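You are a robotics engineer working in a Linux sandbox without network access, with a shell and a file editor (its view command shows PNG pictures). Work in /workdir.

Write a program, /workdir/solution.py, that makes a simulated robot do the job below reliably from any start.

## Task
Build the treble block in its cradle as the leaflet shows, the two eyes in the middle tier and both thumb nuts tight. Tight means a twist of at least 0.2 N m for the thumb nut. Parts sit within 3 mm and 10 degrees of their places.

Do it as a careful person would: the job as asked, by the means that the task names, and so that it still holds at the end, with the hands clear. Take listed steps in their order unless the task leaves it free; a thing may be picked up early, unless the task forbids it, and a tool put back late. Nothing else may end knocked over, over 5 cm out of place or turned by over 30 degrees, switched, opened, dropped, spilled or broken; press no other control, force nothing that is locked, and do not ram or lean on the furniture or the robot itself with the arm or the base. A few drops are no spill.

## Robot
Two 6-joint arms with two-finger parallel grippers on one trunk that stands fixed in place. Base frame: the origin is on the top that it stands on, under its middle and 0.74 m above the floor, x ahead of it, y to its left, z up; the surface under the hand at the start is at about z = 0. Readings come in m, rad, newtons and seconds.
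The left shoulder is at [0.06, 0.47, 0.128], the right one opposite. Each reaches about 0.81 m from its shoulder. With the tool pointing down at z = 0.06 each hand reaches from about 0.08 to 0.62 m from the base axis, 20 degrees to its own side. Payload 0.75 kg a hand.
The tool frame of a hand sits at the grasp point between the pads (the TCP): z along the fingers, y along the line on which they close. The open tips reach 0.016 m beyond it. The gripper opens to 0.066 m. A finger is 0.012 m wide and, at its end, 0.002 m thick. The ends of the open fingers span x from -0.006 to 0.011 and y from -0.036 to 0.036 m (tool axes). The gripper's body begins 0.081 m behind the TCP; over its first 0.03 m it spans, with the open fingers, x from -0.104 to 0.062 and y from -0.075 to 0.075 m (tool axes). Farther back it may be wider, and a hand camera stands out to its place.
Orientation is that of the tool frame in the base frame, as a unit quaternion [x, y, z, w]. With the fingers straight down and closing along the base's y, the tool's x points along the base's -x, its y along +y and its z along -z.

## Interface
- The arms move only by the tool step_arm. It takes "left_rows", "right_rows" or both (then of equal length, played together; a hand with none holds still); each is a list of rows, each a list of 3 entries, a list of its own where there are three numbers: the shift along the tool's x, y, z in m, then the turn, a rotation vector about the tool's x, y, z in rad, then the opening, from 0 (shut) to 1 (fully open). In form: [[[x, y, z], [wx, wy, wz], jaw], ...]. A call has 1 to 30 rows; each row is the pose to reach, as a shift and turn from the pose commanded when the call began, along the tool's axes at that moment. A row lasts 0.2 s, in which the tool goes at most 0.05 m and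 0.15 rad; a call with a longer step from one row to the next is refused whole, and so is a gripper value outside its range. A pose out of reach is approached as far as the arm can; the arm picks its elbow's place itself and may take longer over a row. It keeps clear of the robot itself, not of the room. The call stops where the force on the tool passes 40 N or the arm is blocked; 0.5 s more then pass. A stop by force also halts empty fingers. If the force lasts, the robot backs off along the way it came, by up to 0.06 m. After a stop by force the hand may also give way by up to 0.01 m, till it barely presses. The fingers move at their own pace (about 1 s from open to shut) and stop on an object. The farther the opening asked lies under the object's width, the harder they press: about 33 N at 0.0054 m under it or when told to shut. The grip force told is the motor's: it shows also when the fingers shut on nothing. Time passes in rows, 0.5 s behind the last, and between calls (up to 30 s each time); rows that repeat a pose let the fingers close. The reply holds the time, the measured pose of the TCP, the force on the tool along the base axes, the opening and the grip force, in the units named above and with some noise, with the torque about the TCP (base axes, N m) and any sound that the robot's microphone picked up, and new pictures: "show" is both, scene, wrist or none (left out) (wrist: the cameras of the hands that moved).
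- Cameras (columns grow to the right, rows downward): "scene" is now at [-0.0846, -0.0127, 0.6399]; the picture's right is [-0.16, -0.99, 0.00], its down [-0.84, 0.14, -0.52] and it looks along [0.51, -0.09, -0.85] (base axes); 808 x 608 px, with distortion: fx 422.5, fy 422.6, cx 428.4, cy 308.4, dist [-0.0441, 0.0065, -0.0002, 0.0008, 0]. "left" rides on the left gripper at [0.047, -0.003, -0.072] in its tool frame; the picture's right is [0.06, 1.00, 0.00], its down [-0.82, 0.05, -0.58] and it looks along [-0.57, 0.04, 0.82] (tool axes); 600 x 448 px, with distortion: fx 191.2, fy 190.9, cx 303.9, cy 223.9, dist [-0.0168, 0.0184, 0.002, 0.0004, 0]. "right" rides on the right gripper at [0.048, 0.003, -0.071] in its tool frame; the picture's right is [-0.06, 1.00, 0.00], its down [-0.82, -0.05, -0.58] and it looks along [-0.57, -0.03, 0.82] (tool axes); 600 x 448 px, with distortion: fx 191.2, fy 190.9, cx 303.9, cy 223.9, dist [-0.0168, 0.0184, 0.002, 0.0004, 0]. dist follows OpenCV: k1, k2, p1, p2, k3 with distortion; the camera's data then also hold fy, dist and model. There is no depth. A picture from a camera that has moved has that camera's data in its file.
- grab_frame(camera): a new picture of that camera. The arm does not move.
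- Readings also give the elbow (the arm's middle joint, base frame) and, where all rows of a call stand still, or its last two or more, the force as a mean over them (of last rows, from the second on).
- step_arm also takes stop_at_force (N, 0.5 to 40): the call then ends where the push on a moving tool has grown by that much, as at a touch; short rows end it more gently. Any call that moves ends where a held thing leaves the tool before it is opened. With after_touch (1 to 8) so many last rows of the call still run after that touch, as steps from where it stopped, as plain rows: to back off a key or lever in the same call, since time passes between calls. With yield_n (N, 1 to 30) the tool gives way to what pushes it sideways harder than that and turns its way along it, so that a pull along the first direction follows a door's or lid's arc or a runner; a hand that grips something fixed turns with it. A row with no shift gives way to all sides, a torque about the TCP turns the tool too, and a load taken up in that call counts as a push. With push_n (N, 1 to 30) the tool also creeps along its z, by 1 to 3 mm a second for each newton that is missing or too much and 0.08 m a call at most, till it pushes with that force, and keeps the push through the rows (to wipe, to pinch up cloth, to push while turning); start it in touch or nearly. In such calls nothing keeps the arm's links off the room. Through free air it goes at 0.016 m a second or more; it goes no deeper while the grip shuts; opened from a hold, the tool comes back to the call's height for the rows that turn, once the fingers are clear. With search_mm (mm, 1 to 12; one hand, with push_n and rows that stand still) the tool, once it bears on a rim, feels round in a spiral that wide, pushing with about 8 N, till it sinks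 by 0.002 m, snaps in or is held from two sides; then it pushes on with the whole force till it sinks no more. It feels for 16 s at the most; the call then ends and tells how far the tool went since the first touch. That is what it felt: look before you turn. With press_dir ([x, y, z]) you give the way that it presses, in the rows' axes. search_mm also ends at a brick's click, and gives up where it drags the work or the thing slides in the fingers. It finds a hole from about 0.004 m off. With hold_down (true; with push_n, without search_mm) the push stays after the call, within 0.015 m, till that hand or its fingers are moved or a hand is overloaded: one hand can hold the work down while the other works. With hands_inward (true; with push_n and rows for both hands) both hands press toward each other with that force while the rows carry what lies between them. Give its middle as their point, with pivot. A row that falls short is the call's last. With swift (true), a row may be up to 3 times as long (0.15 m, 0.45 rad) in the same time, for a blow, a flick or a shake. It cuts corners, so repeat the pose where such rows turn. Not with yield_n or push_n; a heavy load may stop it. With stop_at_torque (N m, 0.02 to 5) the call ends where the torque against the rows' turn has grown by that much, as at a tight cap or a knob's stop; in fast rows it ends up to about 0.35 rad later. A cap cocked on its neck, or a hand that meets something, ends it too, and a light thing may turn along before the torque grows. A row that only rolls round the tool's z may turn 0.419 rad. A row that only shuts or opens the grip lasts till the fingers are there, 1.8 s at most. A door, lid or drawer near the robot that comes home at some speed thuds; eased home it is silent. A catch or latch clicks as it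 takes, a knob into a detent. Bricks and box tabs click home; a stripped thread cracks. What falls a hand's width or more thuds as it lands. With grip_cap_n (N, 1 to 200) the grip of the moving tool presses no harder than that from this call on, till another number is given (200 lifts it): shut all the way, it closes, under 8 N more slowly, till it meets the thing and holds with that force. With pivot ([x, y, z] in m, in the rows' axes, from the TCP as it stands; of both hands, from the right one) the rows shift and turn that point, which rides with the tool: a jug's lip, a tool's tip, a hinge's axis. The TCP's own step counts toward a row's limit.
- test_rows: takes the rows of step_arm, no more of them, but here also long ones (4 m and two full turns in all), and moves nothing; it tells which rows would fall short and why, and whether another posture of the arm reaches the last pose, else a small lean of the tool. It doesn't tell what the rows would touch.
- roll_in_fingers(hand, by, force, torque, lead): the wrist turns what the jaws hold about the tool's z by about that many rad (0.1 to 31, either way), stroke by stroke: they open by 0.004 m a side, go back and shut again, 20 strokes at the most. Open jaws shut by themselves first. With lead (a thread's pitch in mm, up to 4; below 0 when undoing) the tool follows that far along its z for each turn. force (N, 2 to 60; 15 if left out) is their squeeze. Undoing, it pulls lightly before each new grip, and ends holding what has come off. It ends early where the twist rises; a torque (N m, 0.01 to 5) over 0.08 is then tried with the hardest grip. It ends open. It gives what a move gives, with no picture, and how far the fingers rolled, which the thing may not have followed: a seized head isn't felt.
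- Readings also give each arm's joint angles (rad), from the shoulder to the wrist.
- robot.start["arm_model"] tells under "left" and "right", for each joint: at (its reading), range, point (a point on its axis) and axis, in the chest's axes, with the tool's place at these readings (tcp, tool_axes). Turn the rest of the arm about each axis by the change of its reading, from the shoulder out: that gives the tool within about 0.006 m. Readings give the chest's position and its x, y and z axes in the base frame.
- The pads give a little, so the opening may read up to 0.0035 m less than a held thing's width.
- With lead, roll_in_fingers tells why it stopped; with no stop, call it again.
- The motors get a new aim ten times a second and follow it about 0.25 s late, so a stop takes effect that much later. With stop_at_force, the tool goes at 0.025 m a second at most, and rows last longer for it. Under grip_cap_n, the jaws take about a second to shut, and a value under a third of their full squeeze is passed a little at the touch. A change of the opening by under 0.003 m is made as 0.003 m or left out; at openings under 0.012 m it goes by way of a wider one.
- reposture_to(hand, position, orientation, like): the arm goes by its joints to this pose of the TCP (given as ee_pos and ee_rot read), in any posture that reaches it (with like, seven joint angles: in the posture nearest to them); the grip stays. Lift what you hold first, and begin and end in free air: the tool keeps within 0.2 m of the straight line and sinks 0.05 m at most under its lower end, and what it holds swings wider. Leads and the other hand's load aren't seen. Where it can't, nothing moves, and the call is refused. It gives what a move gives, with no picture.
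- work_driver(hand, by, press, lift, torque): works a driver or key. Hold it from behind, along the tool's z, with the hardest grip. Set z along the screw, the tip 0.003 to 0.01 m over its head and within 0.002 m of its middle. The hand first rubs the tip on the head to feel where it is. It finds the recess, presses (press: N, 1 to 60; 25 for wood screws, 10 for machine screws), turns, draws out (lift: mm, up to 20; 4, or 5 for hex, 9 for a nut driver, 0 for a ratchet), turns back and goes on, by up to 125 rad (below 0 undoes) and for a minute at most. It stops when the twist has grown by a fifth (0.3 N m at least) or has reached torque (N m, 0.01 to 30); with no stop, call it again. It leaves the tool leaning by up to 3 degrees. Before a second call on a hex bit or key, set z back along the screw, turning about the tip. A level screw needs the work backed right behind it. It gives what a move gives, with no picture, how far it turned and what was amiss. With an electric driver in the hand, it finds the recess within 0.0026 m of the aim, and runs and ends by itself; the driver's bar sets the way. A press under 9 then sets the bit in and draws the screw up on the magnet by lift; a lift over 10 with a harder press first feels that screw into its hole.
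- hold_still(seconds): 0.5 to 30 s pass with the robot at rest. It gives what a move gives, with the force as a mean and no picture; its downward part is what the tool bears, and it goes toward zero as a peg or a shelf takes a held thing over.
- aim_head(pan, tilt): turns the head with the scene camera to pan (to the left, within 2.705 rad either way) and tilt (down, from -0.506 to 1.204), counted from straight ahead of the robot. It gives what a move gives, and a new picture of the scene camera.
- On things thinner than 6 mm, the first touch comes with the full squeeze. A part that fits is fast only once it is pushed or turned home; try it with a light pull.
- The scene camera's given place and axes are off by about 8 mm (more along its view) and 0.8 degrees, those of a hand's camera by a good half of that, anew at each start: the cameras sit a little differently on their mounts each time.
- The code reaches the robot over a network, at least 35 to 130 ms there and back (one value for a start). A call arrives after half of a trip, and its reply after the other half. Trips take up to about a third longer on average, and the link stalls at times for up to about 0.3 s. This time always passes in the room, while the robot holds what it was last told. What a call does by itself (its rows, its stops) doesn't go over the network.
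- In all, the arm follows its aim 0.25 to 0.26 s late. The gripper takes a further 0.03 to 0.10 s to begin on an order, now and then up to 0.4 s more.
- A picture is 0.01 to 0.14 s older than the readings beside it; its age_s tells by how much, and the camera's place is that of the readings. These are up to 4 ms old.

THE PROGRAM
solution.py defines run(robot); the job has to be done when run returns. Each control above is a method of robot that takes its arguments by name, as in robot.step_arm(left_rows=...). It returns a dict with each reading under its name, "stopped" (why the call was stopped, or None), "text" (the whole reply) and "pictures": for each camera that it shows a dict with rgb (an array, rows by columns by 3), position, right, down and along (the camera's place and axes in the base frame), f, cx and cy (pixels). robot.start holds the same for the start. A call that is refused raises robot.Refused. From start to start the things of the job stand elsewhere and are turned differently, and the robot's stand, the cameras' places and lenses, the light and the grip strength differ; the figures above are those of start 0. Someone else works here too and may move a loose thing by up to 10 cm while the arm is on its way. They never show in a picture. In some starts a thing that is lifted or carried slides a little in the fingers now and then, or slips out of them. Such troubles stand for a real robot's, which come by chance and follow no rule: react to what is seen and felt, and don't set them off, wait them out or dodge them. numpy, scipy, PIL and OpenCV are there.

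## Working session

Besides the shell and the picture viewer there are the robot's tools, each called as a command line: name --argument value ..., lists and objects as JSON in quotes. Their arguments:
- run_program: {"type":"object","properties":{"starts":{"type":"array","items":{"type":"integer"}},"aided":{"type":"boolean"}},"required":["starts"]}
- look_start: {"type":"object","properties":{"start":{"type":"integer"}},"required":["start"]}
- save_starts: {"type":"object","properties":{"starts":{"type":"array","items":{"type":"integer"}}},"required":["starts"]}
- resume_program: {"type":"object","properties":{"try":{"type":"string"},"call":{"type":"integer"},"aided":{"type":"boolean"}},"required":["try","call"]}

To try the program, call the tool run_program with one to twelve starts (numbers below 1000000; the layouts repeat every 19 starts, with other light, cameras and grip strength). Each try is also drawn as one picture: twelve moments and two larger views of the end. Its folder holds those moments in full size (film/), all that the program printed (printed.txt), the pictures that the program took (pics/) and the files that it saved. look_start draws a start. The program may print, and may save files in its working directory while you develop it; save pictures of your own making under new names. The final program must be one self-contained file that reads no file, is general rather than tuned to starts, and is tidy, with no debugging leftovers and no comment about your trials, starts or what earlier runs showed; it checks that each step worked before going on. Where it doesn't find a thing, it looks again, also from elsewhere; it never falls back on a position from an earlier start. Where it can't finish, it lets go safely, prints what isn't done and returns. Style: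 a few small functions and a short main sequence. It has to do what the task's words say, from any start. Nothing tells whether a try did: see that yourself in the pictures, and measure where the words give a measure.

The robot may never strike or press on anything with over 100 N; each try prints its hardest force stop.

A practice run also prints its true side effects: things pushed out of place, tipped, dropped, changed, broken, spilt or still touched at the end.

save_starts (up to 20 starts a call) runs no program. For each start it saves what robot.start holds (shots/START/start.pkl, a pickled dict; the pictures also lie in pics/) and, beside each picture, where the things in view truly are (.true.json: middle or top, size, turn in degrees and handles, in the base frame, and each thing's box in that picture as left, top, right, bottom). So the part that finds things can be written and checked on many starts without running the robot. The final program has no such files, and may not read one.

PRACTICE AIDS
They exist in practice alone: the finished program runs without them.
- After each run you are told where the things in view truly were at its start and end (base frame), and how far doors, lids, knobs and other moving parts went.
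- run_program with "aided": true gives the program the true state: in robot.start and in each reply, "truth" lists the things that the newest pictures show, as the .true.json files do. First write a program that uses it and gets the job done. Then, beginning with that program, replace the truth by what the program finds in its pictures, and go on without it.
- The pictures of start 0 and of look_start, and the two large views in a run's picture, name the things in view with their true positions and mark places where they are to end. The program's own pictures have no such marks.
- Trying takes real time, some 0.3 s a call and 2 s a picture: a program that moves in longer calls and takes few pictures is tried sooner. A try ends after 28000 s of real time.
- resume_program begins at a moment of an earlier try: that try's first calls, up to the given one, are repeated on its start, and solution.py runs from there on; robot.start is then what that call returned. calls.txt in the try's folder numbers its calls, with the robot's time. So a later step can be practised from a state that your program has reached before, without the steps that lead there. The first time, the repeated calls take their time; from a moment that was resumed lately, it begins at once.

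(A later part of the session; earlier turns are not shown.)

```bash
cd /workdir && cat s/c_view.py s/d_belief.py
```

```text
# ---------------------------------------------------------------- pictures

class View:
    """A picture with its lens; free marks what the robot does not hide."""

    def __init__(self, picture):
        self.rgb = picture["rgb"].astype(np.float32)
        self.focal, self.centre = np.array([picture["f"], picture["fy"]]), np.array([picture["cx"], picture["cy"]])
        self.lens = picture["dist"]
        axes = np.c_[picture["right"], picture["down"], picture["along"]]
        self.told = pose(Rotation.from_matrix(axes).as_matrix(), picture["position"])
        self.free = np.ones(self.rgb.shape[:2], np.uint8)
        self.grain = None

    def pixels(self, points):
        x, y = (np.clip(points[..., k] / np.maximum(points[..., 2], 1e-4), -2.5, 2.5) for k in (0, 1))
        k1, k2, p1, p2, k3 = self.lens
        r = x * x + y * y
        bulge = 1 + r * (k1 + r * (k2 + r * k3))
        bent = [x * bulge + 2 * p1 * x * y + p2 * (r + 2 * x * x), y * bulge + p1 * (r + 2 * y * y) + 2 * p2 * x * y]
        return np.stack(bent, -1) * self.focal + self.centre

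    def shows(self, points):
        uv = self.pixels(points)
        inside = (points[..., 2] > 0.02) & ((uv > 3) & (uv < np.array(self.free.shape[::-1]) - 4)).all(-1)
        inside[inside] = self.free[uv[inside][:, 1].astype(int), uv[inside][:, 0].astype(int)] > 0
        return inside

    def cover(self, points, margin):
        """Marks the hull of these points as hidden."""
        hull = cv2.convexHull(self.pixels(points).astype(np.int32))
        cv2.fillConvexPoly(self.free, hull, 0)
        cv2.polylines(self.free, [hull], True, 0, 2 * margin)

    def across(self, points, tangents):
        """For edge points: pixel, normal, and how the pixel moves along the normal as the point moves."""
        uv = self.pixels(points)
        slope = np.stack([self.pixels(points + 1e-5 * e) - uv for e in np.eye(3)], -1) / 1e-5
        along = np.einsum("nij,nj->ni", slope, tangents) + 1e-9
        normal = along[:, ::-1] * [-1, 1] / np.linalg.norm(along, axis=1)[:, None]
        return uv, normal, np.einsum("ni,nij->nj", normal, slope), np.linalg.norm(along, axis=1) * 1.5 * MM

    def nearest_edge(self, uv, normal, reach):
        """How far along each normal the picture has an edge, and how clear that is."""
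        steps = np.arange(-reach - 1, reach + 1.01, 0.5)
        line, aside = uv[:, None] + steps[:, None] * normal[:, None], (normal[:, ::-1] * [1, -1])[:, None]
        profile = sum(cv2.remap(self.rgb, (line + k * aside).astype(np.float32), None, cv2.INTER_CUBIC,
                                borderMode=cv2.BORDER_REPLICATE) for k in (-0.8, 0, 0.8)) / 3
        rise = np.linalg.norm(profile[:, 2:] - profile[:, :-2], axis=2)
        steps, mid = steps[2:-2], rise[:, 1:-1]
        score = ((mid >= rise[:, :-2]) & (mid > rise[:, 2:])) * mid / (mid + 25) * np.exp(-0.85 * (steps / reach) ** 2)
        rows, best = np.arange(len(uv)), score.argmax(1)
        a, b, c = (rise[rows, best + k] for k in range(3))
        found = score[rows, best] > 0
        return steps[best] + found * 0.25 * (a - c) / np.minimum(a - 2 * b + c, -1e-6), found * b * b / (b * b + 225)

    def best_shift(self, uv, normal, reach):
        """The shift of these edge points that lays them best on edges of their own direction, and its score."""
        if self.grain is None:
            soft = cv2.GaussianBlur(self.rgb, (0, 0), 0.8)
            gx, gy = cv2.Sobel(soft, -1, 1, 0) / 8, cv2.Sobel(soft, -1, 0, 1) / 8
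            grain = np.dstack([(gx * gx - gy * gy).sum(2), 2 * (gx * gy).sum(2)])
            grain *= (self.free / ((gx * gx + gy * gy).sum(2) + 64))[..., None]
            self.grain = cv2.GaussianBlur(grain, (0, 0), 0.8)
        some = np.linspace(0, len(uv) - 1, min(200, len(uv))).astype(int)
        shifts = np.mgrid[-reach:reach + 1, -reach:reach + 1].reshape(2, -1).T
        grain = cv2.remap(self.grain, (uv[some] + shifts[:, None]).astype(np.float32), None, cv2.INTER_LINEAR)
        nx, ny = normal[some].T
        score = (grain[..., 0] * (nx * nx - ny * ny) + grain[..., 1] * 2 * nx * ny).mean(1)
        return shifts[score.argmax()], score.max()


def visible_edges(view, kind, T, others=()):
    """The edges of a thing at T in the camera's frame that neither it nor the others (kind, pose) hide."""
    eye = inv(T)[:3, 3]
    edges = np.vstack([prism.edges(eye) for prism in SHAPES[kind]])
    edges = edges[view.shows(apply(T, edges[:, :3]))]
    for other, at in [(kind, T), *others]:
        back = inv(at)
        for prism in SHAPES[other]:
            edges = edges[~prism.hides(apply(back @ T, edges[:, :3]), back[:3, 3])]
    return edges


def edge_evidence(view, edges, T, reach):
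    """Normal equations for a small motion of the thing in its own frame, and the share of edges that fit."""
    uv, normal, slope, length = view.across(apply(T, edges[:, :3]), edges[:, 3:] @ T[:3, :3].T)
    miss, clear = view.nearest_edge(uv, normal, reach)
    slope = slope @ T[:3, :3]
    rows = np.c_[slope, np.cross(edges[:, :3], slope)]
    weight = clear * np.minimum(1, length / 2) / (1 + (miss * 3 / reach) ** 2)
    return rows.T @ (rows * weight[:, None]), rows.T @ (weight * miss), np.mean((abs(miss) < 0.8) & (clear > 0.15))


def fit_edges(view, kind, T, give, reaches, others=()):
    """Moves a thing in the camera's frame, by about give at a time, till its edges fit. Returns pose and share."""
    share, give = 0, give * [1, 1, 1, 1, 1, LOOKS_ALIKE[kind] < 3] + 1e-6
    for reach in reaches:
        edges = visible_edges(view, kind, T, others)
        if len(edges) < 20:
            return T, 0
        H, g, share = edge_evidence(view, edges, T, reach)
        T = T @ twist(np.linalg.solve(H + np.diag(give ** -2), g))
    return T, share


def fit_on_table(view, camera, kind, T):
    T, share = fit_edges(view, kind, inv(camera) @ T, spread((10, 10, 0), (0, 0, 100)), (4, 3, 2, 2))
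    return upright(camera @ T), share


def spot_evidence(view, T, point, uv, sigma):
    """Normal equations for a point of the thing that shows at pixel uv."""
    at = apply(T, point)
    slope = np.stack([view.pixels(at + 1e-5 * e) - view.pixels(at) for e in T[:3, :3].T], -1) / 1e-5
    rows = np.c_[slope, np.cross(point, slope)] / sigma
    return rows.T @ rows, rows.T @ (uv - view.pixels(at)) / sigma


# ---------------------------------------------------------------- finding things by colour and outline

CELL = 1.5 * MM
TABLE = np.array([[0.0, -0.76], [0.8, 0.76]])
SIGHT_LEVEL = 8 * MM
# Mean and spread of log red/green, log blue/green and log brightness, each counted from the table's.
MATERIALS = {"table": ((0.01, 0, -0.05), (0.05, 0.035, 0.2)), "oak": ((0.5, -0.41, -0.15), (0.07, 0.09, 0.28)),
             "board": ((0.38, -0.19, 0), (0.05, 0.05, 0.2)), "blue": ((0.15, 0.14, -0.2), (0.05, 0.05, 0.25)),
             "red": ((0.57, -0.14, -0.5), (0.13, 0.08, 0.38)), "dark": ((0.29, 0.015, -0.78), (0.07, 0.04, 0.28)),
             "steel": ((0.25, 0.025, -0.05), (0.06, 0.045, 0.32)), "mirror": ((0.06, 0.02, -0.5), (0.09, 0.04, 0.22)),
             "brass": ((0.4, -0.42, -0.66), (0.12, 0.15, 0.33)), "post": ((0.17, -0.06, -0.56), (0.11, 0.07, 0.2))}


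class TableMap:
    """A picture redrawn as if from straight above, with how well each cell suits each material (-1 to 1)."""

    def __init__(self, view, camera, bounds=TABLE):
        self.eye = camera[:3, 3]
        x, y = np.meshgrid(*[np.arange(a, b, CELL) for a, b in TABLE.T])
        points = apply(inv(camera), np.dstack([x, y, np.full(x.shape, SIGHT_LEVEL)]))
        near = np.hypot(x - self.eye[0], y - self.eye[1]) < 1.7 * self.eye[2]
        self.seen = near & (x < bounds[1, 0]) & (y > bounds[0, 1]) & (y < bounds[1, 1])
        self.seen &= (np.hypot(x - 0.06, abs(y) - 0.47) > 0.1) & (np.hypot(x, y) > 0.06)
        self.seen[self.seen] = view.shows(points[self.seen])
        uv = np.zeros((*x.shape, 2), np.float32)
        uv[self.seen] = view.pixels(points[self.seen])
        log = np.log(cv2.remap(view.rgb, uv, None, cv2.INTER_LINEAR) + 8)
        bare = self.seen & (log[..., 1] - log[..., 0] > 0.12)
        log -= np.median(log[bare], 0) if bare.any() else 0
        self.colour = np.dstack([log[..., 0] - log[..., 1], log[..., 2] - log[..., 1], log.mean(2)])
        colours = self.colour[self.seen]
        far = {name: (((colours - mean) / spread) ** 2).sum(1) for name, (mean, spread) in MATERIALS.items()}
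        least = np.minimum(np.min(list(far.values()), 0), 12)
        self.suits = {name: np.zeros(x.shape, np.float32) for name in far}
        for name in far:
            self.suits[name][self.seen] = 2 * np.exp((least - far[name]) / 6) - 1
        self.suits["post"] = np.max([self.suits["post"], self.suits["steel"], np.minimum(self.suits["oak"], 0)], 0)
        self.stuff = self.seen & (self.suits["table"] < 0)

    def furniture(self):
        """The table's bounds, and the corners of the leaflet, which leans back from a notch in the bare top."""
        bare = cv2.erode((self.suits["table"] > 0.5).astype(np.uint8), np.ones((5, 5)))
        _, labels, stats, _ = cv2.connectedComponentsWithStats(bare)
        bare = labels == 1 + stats[1:, cv2.CC_STAT_AREA].argmax()
        bounds = TABLE[0] + np.percentile(np.argwhere(bare)[:, ::-1], [0.2, 99.8], axis=0) * CELL
        y = TABLE[0, 1] + np.arange(len(bare)) * CELL
        far = TABLE[0, 0] + (bare * np.arange(bare.shape[1])).max(1) * CELL
        notch = (far < bounds[1, 0] - 0.1) & (abs(y - bounds[:, 1].mean()) < 0.36)
        if notch.sum() * CELL < 0.3:
            raise Trouble("the leaflet is not in sight")
        foot = np.median(far[notch]) + 0.008
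        return bounds, np.array([[foot + back, side, z] for back, z in ((0, 0), (0.155, 0.26))
                                 for side in np.percentile(y[notch & (far < foot + 0.02)], [0.5, 99.5])])

    def cells(self, points):
        """Where points in the room show on the map."""
        drop = (self.eye[2] - SIGHT_LEVEL) / np.maximum(self.eye[2] - points[:, 2:], 0.02)
        return (self.eye[:2] + (points[:, :2] - self.eye[:2]) * drop - TABLE[0]) / CELL

    def stencil(self, kind, T):
        """A mask for each material of the thing, the cell of their corner, and the whole outline."""
        def cells(loop, z):
            return self.cells(apply(T, np.c_[loop, np.full(len(loop), z)]))
        faces = []
        for prism in SHAPES[kind]:
            top = [cells(loop, prism.z1) for loop in prism.loops]
            if prism.side:
                both = np.vstack([top[0], cells(prism.loops[0], prism.z0)]).astype(np.float32)
                faces.append((prism.side, cv2.convexHull(both)[:, 0]))
            faces += [(prism.top, top[0])] + [(None, hole) for hole in top[1:]]
        corner = np.floor(np.vstack([face for _, face in faces]).min(0)).astype(int)
        size = np.ceil(np.vstack([face for _, face in faces]).max(0)).astype(int) - corner + 1
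        names, label = [None, *MATERIALS], np.full(size[::-1], -1, np.int16)
        for name, face in faces:
            face = [np.round((face - corner) * 16).astype(np.int32)]
            cv2.fillPoly(label, face, names.index(name), shift=4)
            cv2.polylines(label, face, True, 0, shift=4)
        used = {name for name, _ in faces if name}
        return {name: (label == names.index(name)).astype(np.float32) for name in used}, corner, label >= 0

    @staticmethod
    def window(image, corner, shape):
        rows, columns = (np.arange(corner[1 - k], corner[1 - k] + shape[k]) for k in (0, 1))
        return image.take(rows, 0, mode="clip").take(columns, 1, mode="clip")

    def match(self, kind, T, reach):
        """The best place for a thing within reach cells of T: summed score, mean score and pose."""
        masks, corner, outline = self.stencil(kind, T)
        shape = np.array(outline.shape) + 2 * reach[::-1]
        score = sum(cv2.matchTemplate(self.window(self.suits[name], corner - reach, shape), mask, cv2.TM_CCORR)
                    for name, mask in masks.items())
        _, best, _, at = cv2.minMaxLoc(score)
        return best, best / sum(mask.sum() for mask in masks.values()), shifted(T, np.r_[(at - reach) * CELL, 0])

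    def best_fit(self, kind, middle, reach):
        alike = LOOKS_ALIKE[kind]
        yaws = np.arange(0, 2 * np.pi / alike, np.radians(15))
        best = max((self.match(kind, flat(*middle, yaw), reach) for yaw in yaws), key=lambda fit: fit[0])
        for step in np.radians([6, 3]):
            turns = (-step, 0, step) if alike < 3 else (0,)
            best = max((self.match(kind, best[2] @ flat(yaw=t), np.array([4, 4])) for t in turns), key=lambda f: f[0])
        return best

    def inside(self, rows, columns):
        return np.clip(rows, 0, len(self.seen) - 1), np.clip(columns, 0, self.seen.shape[1] - 1)

    def strike(self, kind, T):
        """Takes a thing off the map. Returns the share of bare table in what shows around it."""
        _, corner, outline = self.stencil(kind, T)
        wide, snug = (cv2.dilate(np.pad(outline, 6).astype(np.uint8), np.ones((n, n))) > 0 for n in (13, 3))
        ring = self.window(self.suits["table"], corner - 6, wide.shape)[wide & ~snug]
        rows, columns = np.nonzero(snug)
        cells = self.inside(rows + corner[1] - 6, columns + corner[0] - 6)
        self.stuff[cells] = False
        for name in MATERIALS:
            self.suits[name][cells] = 0 if name == "table" else -0.3
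        return (ring > 0).sum() / max(1, (ring != 0).sum())

    def things(self, kinds):
        """Kind, pose and score of whatever lies on the table and has not been struck off."""
        found = []
        solid = cv2.morphologyEx(self.stuff.astype(np.uint8), cv2.MORPH_OPEN, np.ones((3, 3)))
        count, labels = cv2.connectedComponents(cv2.dilate(solid, np.ones((3, 3))))
        for patch in (labels == n for n in range(1, count)):
            while True:
                fits = []
                for kind in kinds:
                    main = max(SHAPES[kind], key=lambda prism: prism.radius)
                    cells = np.argwhere(patch & (self.suits[main.top] > 0.3))[:, ::-1]
                    if len(cells) > 0.25 * cv2.contourArea((main.loops[0] / CELL).astype(np.float32)):
                        middle = TABLE[0] + (cells.min(0) + cells.max(0)) / 2 * CELL
                        fits.append((*self.best_fit(kind, middle, np.ptp(cells, axis=0) // 2 + 8), kind))
                fits = [fit for fit in fits if fit[1] > 0.42]
                if not fits:
                    break
                _, score, T, kind = max(fits, key=lambda fit: fit[0] * fit[1] ** 0.5)
                if self.strike(kind, T) > 0.3:
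                    found.append((kind, T, score))
        return found


    def explain(self, things):
        """Takes known things off the map, but for the cells in which something else shows on top of them."""
        explained = np.zeros(self.seen.shape, bool)
        for kind, T in things:
            masks, corner, _ = self.stencil(kind, T)
            for name, mask in masks.items():
                rows, columns = np.nonzero(cv2.dilate(np.pad(mask, 2), np.ones((5, 5))))
                cells = self.inside(rows + corner[1] - 2, columns + corner[0] - 2)
                explained[cells] |= self.suits[name][cells] > 0
        self.suits["brass"] = np.maximum(self.suits["brass"], 0.6 * self.suits["oak"])  # so it looks in bright light
        self.suits["mirror"] = np.minimum(self.suits["mirror"], 0)  # shadows look the same
        for suit in self.suits.values():
            suit[explained] = np.minimum(suit[explained], 0)

    def blobs(self, kind):
        """The middles of the patches that have the colour of this kind of part, the nearest to its size first."""
        main = max(SHAPES[kind], key=lambda prism: prism.radius)
        share = cv2.blur((self.suits[main.top] > 0.3).astype(np.float32), (5, 5))
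        _, _, stats, middles = cv2.connectedComponentsWithStats((share > 0.35).astype(np.uint8))
        size = stats[1:, cv2.CC_STAT_AREA] / cv2.contourArea((main.loops[0] / CELL).astype(np.float32))
        return [np.r_[TABLE[0] + middles[1 + k] * CELL, SIGHT_LEVEL] for k in np.argsort(abs(np.log(size)))
                if size[k] > 0.3]

# ---------------------------------------------------------------- what is known, and how well

LYING = spread((15, 15, 0.05), (0.3, 0.3, 200))


class Belief:
    """A Kalman filter over poses and joint errors, six numbers to each unknown."""

    def __init__(self):
        self.unknowns, self.P = [], np.zeros((0, 0))

    def slot(self, unknown):
        k = 6 * self.unknowns.index(unknown)
        return slice(k, k + 6)

    def doubt(self, unknown, sigma, keep=0.0):
        """Adds doubt about an unknown; keep is the share that stays of what was known."""
        if unknown not in self.unknowns:
            self.unknowns.append(unknown)
            self.P = np.pad(self.P, (0, 6))
        k = self.slot(unknown)
        self.P[k] *= keep
        self.P[:, k] *= keep
        self.P[k, k] += np.diag(sigma ** 2) if sigma.ndim == 1 else sigma @ sigma.T

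    def slopes(self, links, thing):
        """How the thing moves before the camera, in its own frame, as each unknown changes."""
        J = np.zeros((6, len(self.P)))
        back = inv(thing.place())
        for unknown, frame, gear in links:
            J[:, self.slot(unknown)] -= adjoint(back @ frame) @ gear
        for unknown, frame, gear in thing.links():
            J[:, self.slot(unknown)] += adjoint(back @ frame) @ gear
        return J

    def attach(self, thing, arm):
        """From now on the thing's pose counts from this arm's tool."""
        F = np.eye(len(self.P))
        F[self.slot(thing)] = self.slopes(arm.links(), thing)
        self.P = F @ self.P @ F.T
        thing.T, thing.holder, arm.load = inv(arm.tool()) @ thing.T, arm, thing

    def update(self, camera, evidence, rounds):
        """Takes in evidence(round), a list of (thing, H, g), anew in each round as the unknowns move."""
        moved = np.zeros(len(self.P))
        floor = np.diag(spread(0.1, 2) ** 2)
        for step in rounds:
            H, g, links = np.zeros_like(self.P), np.zeros(len(self.P)), camera.links()
            for thing, H1, g1 in evidence(step):
                J = self.slopes(links, thing)
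                capped = J.T @ np.linalg.inv(np.eye(6) + H1 @ floor)
                H, g = H + capped @ H1 @ J, g + capped @ g1
            blend = np.eye(len(H)) + self.P @ H
            change = np.linalg.solve(blend, self.P @ g - moved)
            moved += change
            for unknown, part in zip(self.unknowns, change.reshape(-1, 6)):
                unknown.change(part)
        self.P = np.linalg.solve(blend, self.P)
        self.P = (self.P + self.P.T) / 2


class Error:
    """Six numbers by which a model is off."""

    def __init__(self, sigma):
        self.sigma, self.value = sigma, np.zeros(6)

    def change(self, by):
        self.value = self.value + by


class Thing:
    """A part. Its pose T counts from the base, or from the tool while an arm holds it."""

    def __init__(self, kind, T):
        self.kind, self.T, self.holder, self.built, self.share = kind, T, None, False, 1.0

    def change(self, by):
        self.T = self.T @ twist(by * [1, 1, 1, 1, 1, LOOKS_ALIKE[self.kind] < 3])

    def place(self):
        return self.holder.tool() @ self.T if self.holder else self.T

    def links(self):
        return (self.holder.links() if self.holder else []) + [(self, self.place(), np.eye(6))]


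class Camera:
    """A camera on an arm, or on the head, with the error of its mount."""

    def __init__(self, name, arm=None):
        self.name, self.arm, self.mount = name, arm, None
        self.error = Error(spread(6, 10) if arm is None else spread(4, 6))

    def place(self):
        return (self.arm.tool() if self.arm else np.eye(4)) @ self.mount @ twist(self.error.value)

    def links(self):
        return (self.arm.links() if self.arm else []) + [(self.error, self.place(), np.eye(6))]

    def view(self, reply):
        view = View(reply["pictures"][self.name])
        if self.arm is None:
            self.mount = view.told
        elif self.mount is None:
            self.mount = inv(forward(self.arm.q, self.name)) @ view.told
        return view
```

```bash
cd /workdir && cat s/e_arm.py s/f_plan.py
```

```text
# ---------------------------------------------------------------- the arms

OPENING = 66 * MM
EASE_IN = np.array([1, 0.6, 0.35, 0.2, 0.1, 0.05, 0.02, 0, 0])


class Arm:
    """One arm. q is in the robot's readings; tool poses are true ones, through the calibration."""

    def __init__(self, robot, side):
        self.robot, self.side = robot, side
        self.signs = np.array([-1, 1, 1, -1, 1, -1]) if side == "left" else np.ones(6)
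        self.offsets = Error(np.array([25, 25, 25, 45, 45, 45]) * 1e-3)
        self.flex = Error(np.array([0, 1.5, 2, 10, 10, 0]) * 1e-3)
        self.base = Error(spread(2, 3))
        self.local = Error(spread(0.5, 2.5))
        self.camera = Camera(side, self)
        self.errors = [self.offsets, self.flex, self.base, self.local, self.camera.error]
        self.jaw, self.load, self.pictured = OPENING, None, np.eye(4)
        self.way, self.trim = np.zeros(6), np.zeros((2, 6))
        self.read(robot.start)
        self.take_aim()

    def read(self, reply):
        """The angles read coarsely; the places of the tool and the elbow sharpen them."""
        q = np.delete(reply[self.side + "_joint angles"], 2) * self.signs
        T, axes, at = chain(q, self.side)
        slope = np.vstack([np.cross(axes, T[:3, 3] - at).T, np.cross(axes, at[2] - at).T * [1, 1, 0, 0, 0, 0]])
        miss = np.r_[reply[self.side + "_ee_pos"] - T[:3, 3], reply[self.side + "_elbow"] - at[2]]
        self.set_joints(q + np.linalg.solve(slope.T @ slope + 0.02 * np.eye(6), slope.T @ miss))
        self.width, self.reply = reply[self.side + "_gripper_width"], reply

    def set_joints(self, q):
        self.q, self.torques = q, weight_torques(q, self.side)

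    def take_aim(self):
        """Rows count from the commanded pose, so make that a known one."""
        self.goal = self.q.copy()
        self.command = self.aim_for(self.q, np.zeros(6))
        T = forward(self.command, self.side)
        try:
            self.read(self.robot.reposture_to(hand=self.side, position=T[:3, 3].tolist(),
                                              orientation=Rotation.from_matrix(T[:3, :3]).as_quat().tolist()))
        except self.robot.Refused as why:
            print("refused", why)  #DBG
            self.command = self.q.copy()

    def true_joints(self, q=None):
        torques = self.torques if q is None else weight_torques(q, self.side)
        return (self.q if q is None else q) + self.offsets.value + self.flex.value * torques

    def tool(self, q=None):
        return twist(self.base.value) @ forward(self.true_joints(q), self.side) @ twist(self.local.value)

    def joints_for(self, T):
        q = inverse(inv(twist(self.base.value)) @ T @ inv(twist(self.local.value)), self.side) - self.offsets.value
        return q - self.flex.value * weight_torques(q, self.side)

    def links(self):
        T, axes, at = chain(self.true_joints(), self.side)
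        gear, base = np.vstack([np.cross(at, axes).T, axes.T]), twist(self.base.value)
        return [(self.offsets, base, gear), (self.flex, base, gear * self.torques), (self.base, base, np.eye(6)),
                (self.local, self.tool(), np.eye(6))]

    def aim_for(self, q, way):
        """The command that brings the joints to q against their weight and their friction."""
        torques = weight_torques(q, self.side)
        sag = torques * [0, 3.1, 1.8, 17, 7, 0] + [0, 3.7, 0, 0, 1.5, 0]
        friction = np.array([2.7, 9.5 + 1.45 * abs(torques[1]), 8, 2.5, 4, 4])
        return q + (way * friction - sag) * 1e-3 + (self.trim[0] * (1 - way) + self.trim[1] * (1 + way)) / 2

    def play(self, commands, show=False):
        """Sends joint commands as rows."""
        steps = [self.command]
        for q in commands:
            move = untwist(inv(forward(steps[-1], self.side)) @ forward(q, self.side))
            n = int(max(np.linalg.norm(move[:3]) / 0.046, np.linalg.norm(move[3:]) / 0.14)) + 1
            steps += list(np.linspace(steps[-1], q, n + 1)[1:])
        for first in range(1, len(steps), 30):
            back, part = inv(forward(self.command, self.side)), steps[first:first + 30]
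            self.send([untwist(back @ forward(q, self.side)) for q in part], part[-1], show and first + 30 >= len(steps))

    def send(self, moves, command, show, **options):
        """One call of the robot. Raises Stopped if the arm is stopped or falls short."""
        options[self.side + "_rows"] = [[m[:3].tolist(), m[3:].tolist(), self.jaw / OPENING] for m in moves]
        self.read(self.robot.step_arm(**options, show="wrist" if show else "none"))
        self.command = command
        if self.reply["stopped"] or "short by" in self.reply["text"]:
            why = self.reply["stopped"] or "out of reach"
            print("  STOP", why, [l for l in self.reply["text"].split("\n") if "short by" in l], self.reply[self.side + "_wrist_torque"], self.width)  #DBG
            self.take_aim()
            raise Stopped(f"the {self.side} arm was held up: {why}")

    def follow(self, path, show=False, learn=0.0):
        """Goes through these joint angles, a row to each."""
        commands, turning_point = [], self.goal.copy()
        for q in path:
            moving = abs(q - turning_point) > 1e-3
            way = np.where(moving, np.sign(q - turning_point), self.way)
            if way[1] != self.way[1]:
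                commands.append(self.aim_for(self.goal, way))
            turning_point = np.where(moving | (way * (q - turning_point) > 0), q, turning_point)
            self.way, self.goal = way, q
            commands.append(self.aim_for(q, way))
        self.play(commands, show)
        self.trim[(self.way > 0).astype(int), range(6)] += learn * np.clip(self.goal - self.q, -0.01, 0.01)

    def line(self, T, show=False, step=8 * MM):
        """Goes straight to T, slowing down at the end."""
        start = self.tool(self.goal)
        move = untwist(inv(start) @ T)
        n = int(np.linalg.norm(move[:3]) / step) + 2
        shares = np.r_[np.arange(1, n) / n, 1 - 0.4 / n, 1, 1]
        self.follow([self.joints_for(start @ twist(move * share)) for share in shares], show)

    def come_down(self, T, height, show=False, learn=0.5):
        """Comes down on T from above and a little aside, which leaves every joint's friction on a known side."""
        aside = np.cross(UP, T[:3, 3] - shoulder(self.side)) * 0.2 * height
        above = np.array([self.joints_for(shifted(T, UP * height * share + aside * share ** 2)) for share in EASE_IN])
        above[:, 1] = np.minimum(above[:, 1], above[-1, 1] - height * EASE_IN)
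        self.follow([*np.linspace(self.goal, above[0], 4)[1:], *above], show, learn)

    def wiggle(self, radius, show=False):
        """Circles round the goal with the waist and the wrist alone, which leaves the push as it is."""
        angle = np.linspace(0, 6 * np.pi, 25)
        swing = np.zeros((len(angle), 6))
        swing[:, [0, 4, 5]] = np.c_[np.cos(angle) / 0.45, np.sin(angle) / HAND, np.sin(1.5 * angle) / 0.08]
        self.follow([*(self.goal + swing * radius * np.sin(angle / 6)[:, None]), self.goal, self.goal], show)

    def roll(self, angle, step, show=False, **options):
        """Waits for the fingers, then turns the last joint alone to this angle, by rows of one step."""
        by = angle - self.command[5]
        turns = [*np.linspace(0, by, int(abs(by) / step) + 2), by]
        self.way[5], self.goal = np.sign(by), np.r_[self.goal[:5], angle]
        self.send(np.outer(turns, np.eye(6)[5]), np.r_[self.command[:5], angle], show, **options)

    def by_shoulder(self, depth):
        return np.eye(6)[1] * depth / gap(self.tool(), pose(p=shoulder(self.side)))

    def sink(self, depth):
        """Waits for the fingers, then goes down by the shoulder alone."""
        self.way[1] = 1
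        self.follow(np.linspace(self.goal, self.goal + self.by_shoulder(depth), int(depth / (2 * MM)) + 2))

    def bear_down(self, depth):
        """Makes up for the shoulder's friction, which has left the hand this much too high."""
        self.trim[1] += self.by_shoulder(depth) * (self.way[1] > 0)
        self.sink(0)

    def is_borne(self):
        """Whether something pushes the tool up by more than the joints' friction does."""
        return self.reply[self.side + "_contact_force"][2] > 11

    def set_jaw(self, width, show=False):
        self.jaw = float(np.clip(width, 0, OPENING))
        self.play([self.command] * 3, show)

    def cloud(self):
        """Points on the hand and on what it holds, in the tool's frame."""
        points = HAND_POINTS + HAND_SPREAD * max(self.width, self.jaw)
        if self.load is None:
            return points
        return np.vstack([points] + [apply(self.load.T, prism.rims[:, :3]) for prism in SHAPES[self.load.kind]])

    def travel(self, q, relief, show=False):
        """Goes to the joint angles q on an arch that clears the relief."""
        n = int(max(abs(q - self.goal) @ [0.6, 0.6, 0.4, 0.2, 0.2, 0] / 0.03, abs(q - self.goal).max() / 0.1)) + 2
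        path, cloud = np.linspace(self.goal, q, n + 1), self.cloud()[::3]
        lift = np.zeros(n + 1)
        for k in range(n + 1):
            while lift[k] < 0.3 and not relief.passes(apply(self.tool(self.raised(path[k], lift[k])), cloud)):
                lift[k] += 0.008
        lift = np.minimum(np.maximum.accumulate(lift), np.maximum.accumulate(lift[::-1])[::-1])
        lift = np.max([lift, np.r_[lift[1:], 0], np.r_[0, lift[:-1]]], 0)
        lift = np.max([height - 0.02 * abs(np.arange(n + 1) - k) for k, height in enumerate(lift)], 0)
        rise = [self.raised(self.goal, h) for h in np.arange(0.02, lift[0], 0.02)]
        sink = [self.raised(q, h) for h in np.arange(0.02, lift[-1], 0.02)[::-1]]
        self.follow([*rise, *map(self.raised, path, lift), *sink, q, q, q], show)

    def raised(self, q, lift):
        """The joint angles for the same pose higher up, drawn in where that is out of reach."""
        T = shifted(forward(q, self.side), UP * lift)
        wrist = T[:3, 3] - T[:3, 2] * HAND - shoulder(self.side)
        reach = max(0.598, np.linalg.norm(wrist - UP * lift))
        inward = min(0, np.sqrt(max(reach ** 2 - wrist[2] ** 2, 0.01)) / np.hypot(*wrist[:2]) - 1)
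        higher = inverse(shifted(T, wrist * [inward, inward, 0]), self.side)
        higher[5] += np.round((q[5] - higher[5]) / (2 * np.pi)) * 2 * np.pi
        return np.clip(higher, np.minimum(LOWEST, q), np.maximum(HIGHEST, q))


# ---------------------------------------------------------------- room to move

SNUG, EASY, WIDE = 3, 9, 41  # by how many mm things are widened in the relief
CORNER = np.array([-0.25, -0.95])


class Relief:
    """How high everything stands, on a grid of 1 mm."""

    def __init__(self, things, table=TABLE, leaflet=None):
        height = np.zeros((1900, 1250), np.uint8)
        x, y = (CORNER[k] + np.arange(n) * MM for k, n in enumerate(height.shape[::-1]))
        height[(y < table[0, 1] - 0.06) | (y > table[1, 1] + 0.06)] = 100
        height[:, x > table[1, 0] + 0.01] = 255
        if leaflet is not None:
            rows = (y > leaflet[0, 1] - 0.012) & (y < leaflet[1, 1] + 0.012)
            height[rows] = np.maximum(height[rows], np.clip((x - leaflet[0, 0] + 0.008) * 1700, 0, 255))
        blocks = [(circle(0.06), 0.255)] + [(circle(0.104, *shoulder(side)[:2]), 0.17) for side in SIDES]
        for thing in things:
            for points in (apply(thing.T, prism.outline()) for prism in SHAPES[thing.kind]):
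                hull = cv2.convexHull(points[:, :2].astype(np.float32))[:, 0]
                blocks.append((hull if tilt_of(thing.T) > 0.1 else points[:len(points) // 2, :2], points[:, 2].max()))
        for outline, top in sorted(blocks, key=lambda block: block[1]):
            cells = np.round((outline - CORNER) / MM).astype(np.int32)
            cv2.fillPoly(height, [cells], min(255, int(top / MM + 0.7)))
        self.maps = {n: cv2.dilate(height, cv2.getStructuringElement(cv2.MORPH_ELLIPSE if n < 20 else 0, (n, n)))
                     for n in (SNUG, EASY, WIDE)}

    def heights(self, points, width):
        cells = np.clip(((points[:, :2] - CORNER) / MM + 0.5).astype(int), 0, (1249, 1899))
        return self.maps[width][cells[:, 1], cells[:, 0]] * MM

    def clearance(self, points, width):
        return (points[:, 2] - self.heights(points, width)).min()

    def meets(self, eye, spot):
        """Where the line of sight to a spot on the table comes close over the relief."""
        ray = np.linspace(eye, spot, 200)
        return ray[np.argmax(ray[:, 2] <= self.heights(ray, SNUG) + SIGHT_LEVEL + 1e-6)]

    def rests(self, points):
        """By how much these points would rise to lie on the table, on what is under most of them, or on all."""
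        heights = self.heights(points, SNUG)
        rises = np.array([0, np.median(heights), (heights - points[:, 2]).max() + points[:, 2].min()])
        return rises[np.unique(np.round(rises / 0.008), return_index=True)[1]] - points[:, 2].min()

    def passes(self, points):
        """Whether the points are well clear, also of a low part that has been moved unseen."""
        return self.clearance(points, WIDE) > 0.012 and points[:, 2].min() > 0.024


# ---------------------------------------------------------------- choosing grips

PLAY, SHORT_OF_FLOOR, FARTHEST_DROP = 4 * MM, 1.5 * MM, 15 * MM
TIPS = np.array([[-3.5, 0, 16], [8.5, 0, 16]]) * MM


class Grip:
    """A way to hold a part: the tool's pose in the part's frame, and the width between the pads."""

    def __init__(self, width, lean, x=0, yaw=0, z=0, cost=0.0, pinch=(2.5, 0, 10)):
        R = turn(2, yaw) @ turn(1, -np.radians(lean)) @ DOWN
        at = (np.array([x, 0, 0]) - R @ pinch) * MM
        self.tool = pose(R, (at[0], at[1], z * MM + SHORT_OF_FLOOR - (TIPS @ R[2]).min()))
        self.width, self.cost = width * MM, cost + ((lean + 5) / 22) ** 2
        self.opening = min(OPENING, self.width + 2 * PLAY)
        self.cloud = HAND_POINTS + HAND_SPREAD * self.opening


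def make_grips():
    leans, ends, sides = range(-35, 26, 10), (0, np.pi), (np.pi / 2, -np.pi / 2)
    plate = [Grip(58, lean, x, cost=abs(x) / 10) for lean in leans for x in (0, 12, -12)]
    corners = [Grip(53.6, lean, -9, yaw, cost=2) for lean in leans for yaw in ends]
    return {
        "bolted cheek": [Grip(12, lean, 0, yaw, 70) for lean in leans for yaw in np.radians(range(-90, 90, 30))],
        "partition": plate, "strapped cheek": plate, "large eye": corners,
        "wooden spacer": corners + [Grip(28, lean, 3, yaw) for lean in leans for yaw in sides],
        "small eye": corners + [Grip(53.4, lean, 15.7, yaw) for lean in leans for yaw in sides],
        "bush": [Grip(19.4, lean) for lean in leans], "sheave": [Grip(51.7, lean) for lean in leans],
        "nut": [Grip(25.2, lean, z=2.5, pinch=(0, 0, 10)) for lean in (-35, -25, -15, 0, 15, 25)],
    }


GRIPS = make_grips()
PEEKS = [Grip(58, lean, 10, z=50) for lean in (-25, -5)]


class Seat:
    """Where a part is to go, counted from the thing that takes it, and the heights at which it has to thread on."""

    def __init__(self, T, base=None, rims=(0.0,)):
        self.T, self.base, self.rims = T, base, rims

    def place(self, height=0.0):
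        return (self.base.T if self.base else np.eye(4)) @ shifted(self.T, UP * height)

    def turned(self, yaw):
        return Seat(self.T @ flat(yaw=yaw), self.base, self.rims)


class Way:
    """The easiest way for an arm to come down on a part at T with a grip, of the turns that look alike."""

    def __init__(self, arm, grip, alike, T, relief, rise, may_drop=0.0):
        self.arm, self.grip, self.cost = arm, grip, np.inf
        if gap(T, pose(p=shoulder(arm.side))) > 0.74:
            return
        for yaw in np.arange(alike) * 2 * np.pi / alike:
            tool = T @ flat(yaw=yaw) @ grip.tool
            low, high = (inverse(shifted(tool, UP * h), arm.side) - arm.offsets.value for h in (0, rise))
            room = min(room_to_limits(low), room_to_limits(high))
            if room < 0.02 or abs(high - low).max() > 1:
                continue
            stretch = max(0, 1 - high[2]) / 0.12  # near full stretch the shoulder's friction spoils a descent
            cost = 0.15 / (room + 0.03) + stretch ** 2 + 0.5 * low[3] ** 2 + 0.05 * low[5] ** 2
            if cost < self.cost:
                hand = apply(tool, grip.cloud)
                drop, brush = (max(0, -relief.clearance(hand, width)) for width in (SNUG, EASY))
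                cost += drop / 0.004 + min(brush / 0.006, 3)
                if drop <= may_drop and cost < self.cost:
                    self.cost, self.yaw, self.drop, self.tool = cost, yaw, drop, shifted(tool, UP * drop)


def cheapest(ways, count):
    return sorted((way for way in ways if way.cost < np.inf), key=lambda way: way.cost + way.grip.cost)[:count]


def free_spots(relief, kind, givers, takers):
    """Bare places on the table, those that suit both arms first."""
    radius = max(np.linalg.norm(prism.loops[0], axis=1).max() for prism in SHAPES[kind])
    spots = np.mgrid[0.13:0.56:0.015, -0.42:0.43:0.015].reshape(2, -1).T
    spots = np.array([s for s in spots if not relief.heights(s + circle(min(radius, 0.03) - 0.005), WIDE).any()])
    strain = sum((np.hypot(*(spots - shoulder(ways[0].arm.side)[:2]).T) - 0.38) ** 4 for ways in (givers, takers))
    chosen = []
    for spot in spots[np.argsort(strain)]:
        if all(np.hypot(*(spot - other)) > 0.025 for other in chosen):
            chosen.append(spot)
    return chosen[:16]


def plan_stopover(relief, kind, givers, takers):
    """Where one hand can lay a part down so that it can be taken anew: cost, way to take, way to put, seat."""
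    best, alike = (np.inf,), LOOKS_ALIKE[kind]
    outline = np.vstack([prism.rims[::4, :3] for prism in SHAPES[kind]])
    for spot in free_spots(relief, kind, givers, takers):
        for yaw in np.arange(0, 2 * np.pi / alike, np.pi / 6):
            T = flat(*spot, yaw)
            if not relief.heights(apply(T, outline), EASY).any():
                onward = min(Way(w.arm, w.grip, alike, T, relief, HOVER).cost + w.cost + w.grip.cost for w in takers)
                for take in givers if onward < best[0] else ():
                    put = Way(take.arm, take.grip, alike, T, relief, HOVER)
                    cost = take.cost + take.grip.cost + put.cost + onward
                    best = min(best, (cost, take, put, Seat(T)), key=lambda plan: plan[0])
    return best


def plan_righting(world, thing):
    """How to take a part that has fallen over, and set it down rolled back so far that it drops upright."""
    kind, relief, best = thing.kind, world.relief(without=thing), (np.inf,)
    body, yaw = apply(thing.T, BODIES[kind]), np.arctan2(*thing.T[1::-1, 2])
    across = body @ turn(2, yaw)[:, 1]
    middle = sum(body[abs(across - end) < 0.3 * MM].mean(0) for end in (across.min(), across.max())) / 2
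    bed = flat(*middle[:2], yaw, max(body[:, 2].min(), middle[2] - 0.01))
    for arm, lean, about, roll in itertools.product(world.arms, (-35, -5, 40), (0, np.pi), np.radians((-75, 0, 75))):
        grip = Grip(np.ptp(across) / MM, lean, yaw=about)
        grip.tool = inv(thing.T) @ bed @ grip.tool
        take, rolled = Way(arm, grip, 1, thing.T, relief, HOVER, 3 * MM), pose(turn(1, roll)) @ inv(bed) @ thing.T
        take.thing, tilt = thing, tilt_of(rolled)
        lowest = apply(rolled, BODIES[kind])[:, 2].min(), apply(rolled @ grip.tool, grip.cloud)[:, 2].min() - MM
        if take.cost < np.inf and grip.width < OPENING - PLAY and lowest[0] - lowest[1] < 5 * MM:
            cost = take.cost + 8 * (tilt if kind in ONE_WAY_UP else min(tilt, np.pi - tilt))
            for spot, heading in itertools.product(free_spots(relief, kind, [take], [take]), np.arange(8) * np.pi / 4):
                T = flat(*spot, heading, -min(lowest)) @ rolled
                put = Way(arm, grip, 1, T, relief, HOVER)
                best = min(best, (cost + put.cost, take, put, Seat(T, rims=())), key=lambda plan: plan[0])
    if best[0] == np.inf:
        raise Trouble(f"no way was found to set the {kind} upright")
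    print("plan righting", kind, "%.1f" % best[0], best[1].arm.side, "w %.0f tilt %.0f -> %.0f" % (best[1].grip.width / MM, np.degrees(tilt_of(thing.T)), np.degrees(tilt_of(best[3].T))), "take %.1f put %.1f" % (best[1].cost, best[2].cost))  #DBG
    return best[1:]


HOVER, STOPOVER = 0.04, 2.0


def plan_move(world, things, seat, barred):
    """The next move that brings one of these like things nearer the seat: way to take, way to put, seat."""
    kind, relief, takes, puts = things[0].kind, world.relief(), [], {}
    rise = seat.rims[0] + 0.016
    for arm in world.arms:
        for grip in GRIPS[kind]:
            if kind != "nut" or grip.tool[2, 2] < -0.999:
                puts[arm, grip] = Way(arm, grip, LOOKS_ALIKE[kind], seat.place(), relief, rise, FARTHEST_DROP)
    for thing in things:
        around = world.relief(without=thing)
        for arm in world.arms:
            for grip in GRIPS[kind]:
                spare = SHAPES[kind][0].z1 - apply(grip.tool, TIPS)[:, 2].min() - 4 * MM
                takes.append(Way(arm, grip, LOOKS_ALIKE[kind], thing.T, around, HOVER, max(0, spare)))
                takes[-1].thing = thing
                takes[-1].cost += 1.5 * barred.count((arm, grip))
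    direct = [(take.cost + take.grip.cost + puts[take.arm, take.grip].cost, take, puts[take.arm, take.grip], seat)
              for take in takes if (take.arm, take.grip) in puts]
    best = min(direct, key=lambda plan: plan[0], default=(np.inf,))
    givers, takers = cheapest(takes, 5), cheapest(puts.values(), 3)
    if givers and takers and best[0] > STOPOVER + 1 + sum(w.cost + w.grip.cost for w in (givers[0], takers[0])):
        cost, *stopover = plan_stopover(relief, kind, givers, takers)
        best = min(best, (cost + STOPOVER, *stopover), key=lambda plan: plan[0])
    if best[0] == np.inf:
        raise Trouble(f"no way was found to bring a {kind} to its place")
    print("plan", kind, "%.1f" % best[0], best[1].arm.side, "direct" if best[3] is seat else "stopover", "w %.0f lean %.0f drop %.0f" % (best[1].grip.width / MM, np.degrees(np.arcsin(-best[1].grip.tool[2, 0])), best[2].drop / MM), "take %.1f put %.1f" % (best[1].cost, best[2].cost), best[1].thing.T[:2, 3].round(2))  #DBG
    return best[1:]
```

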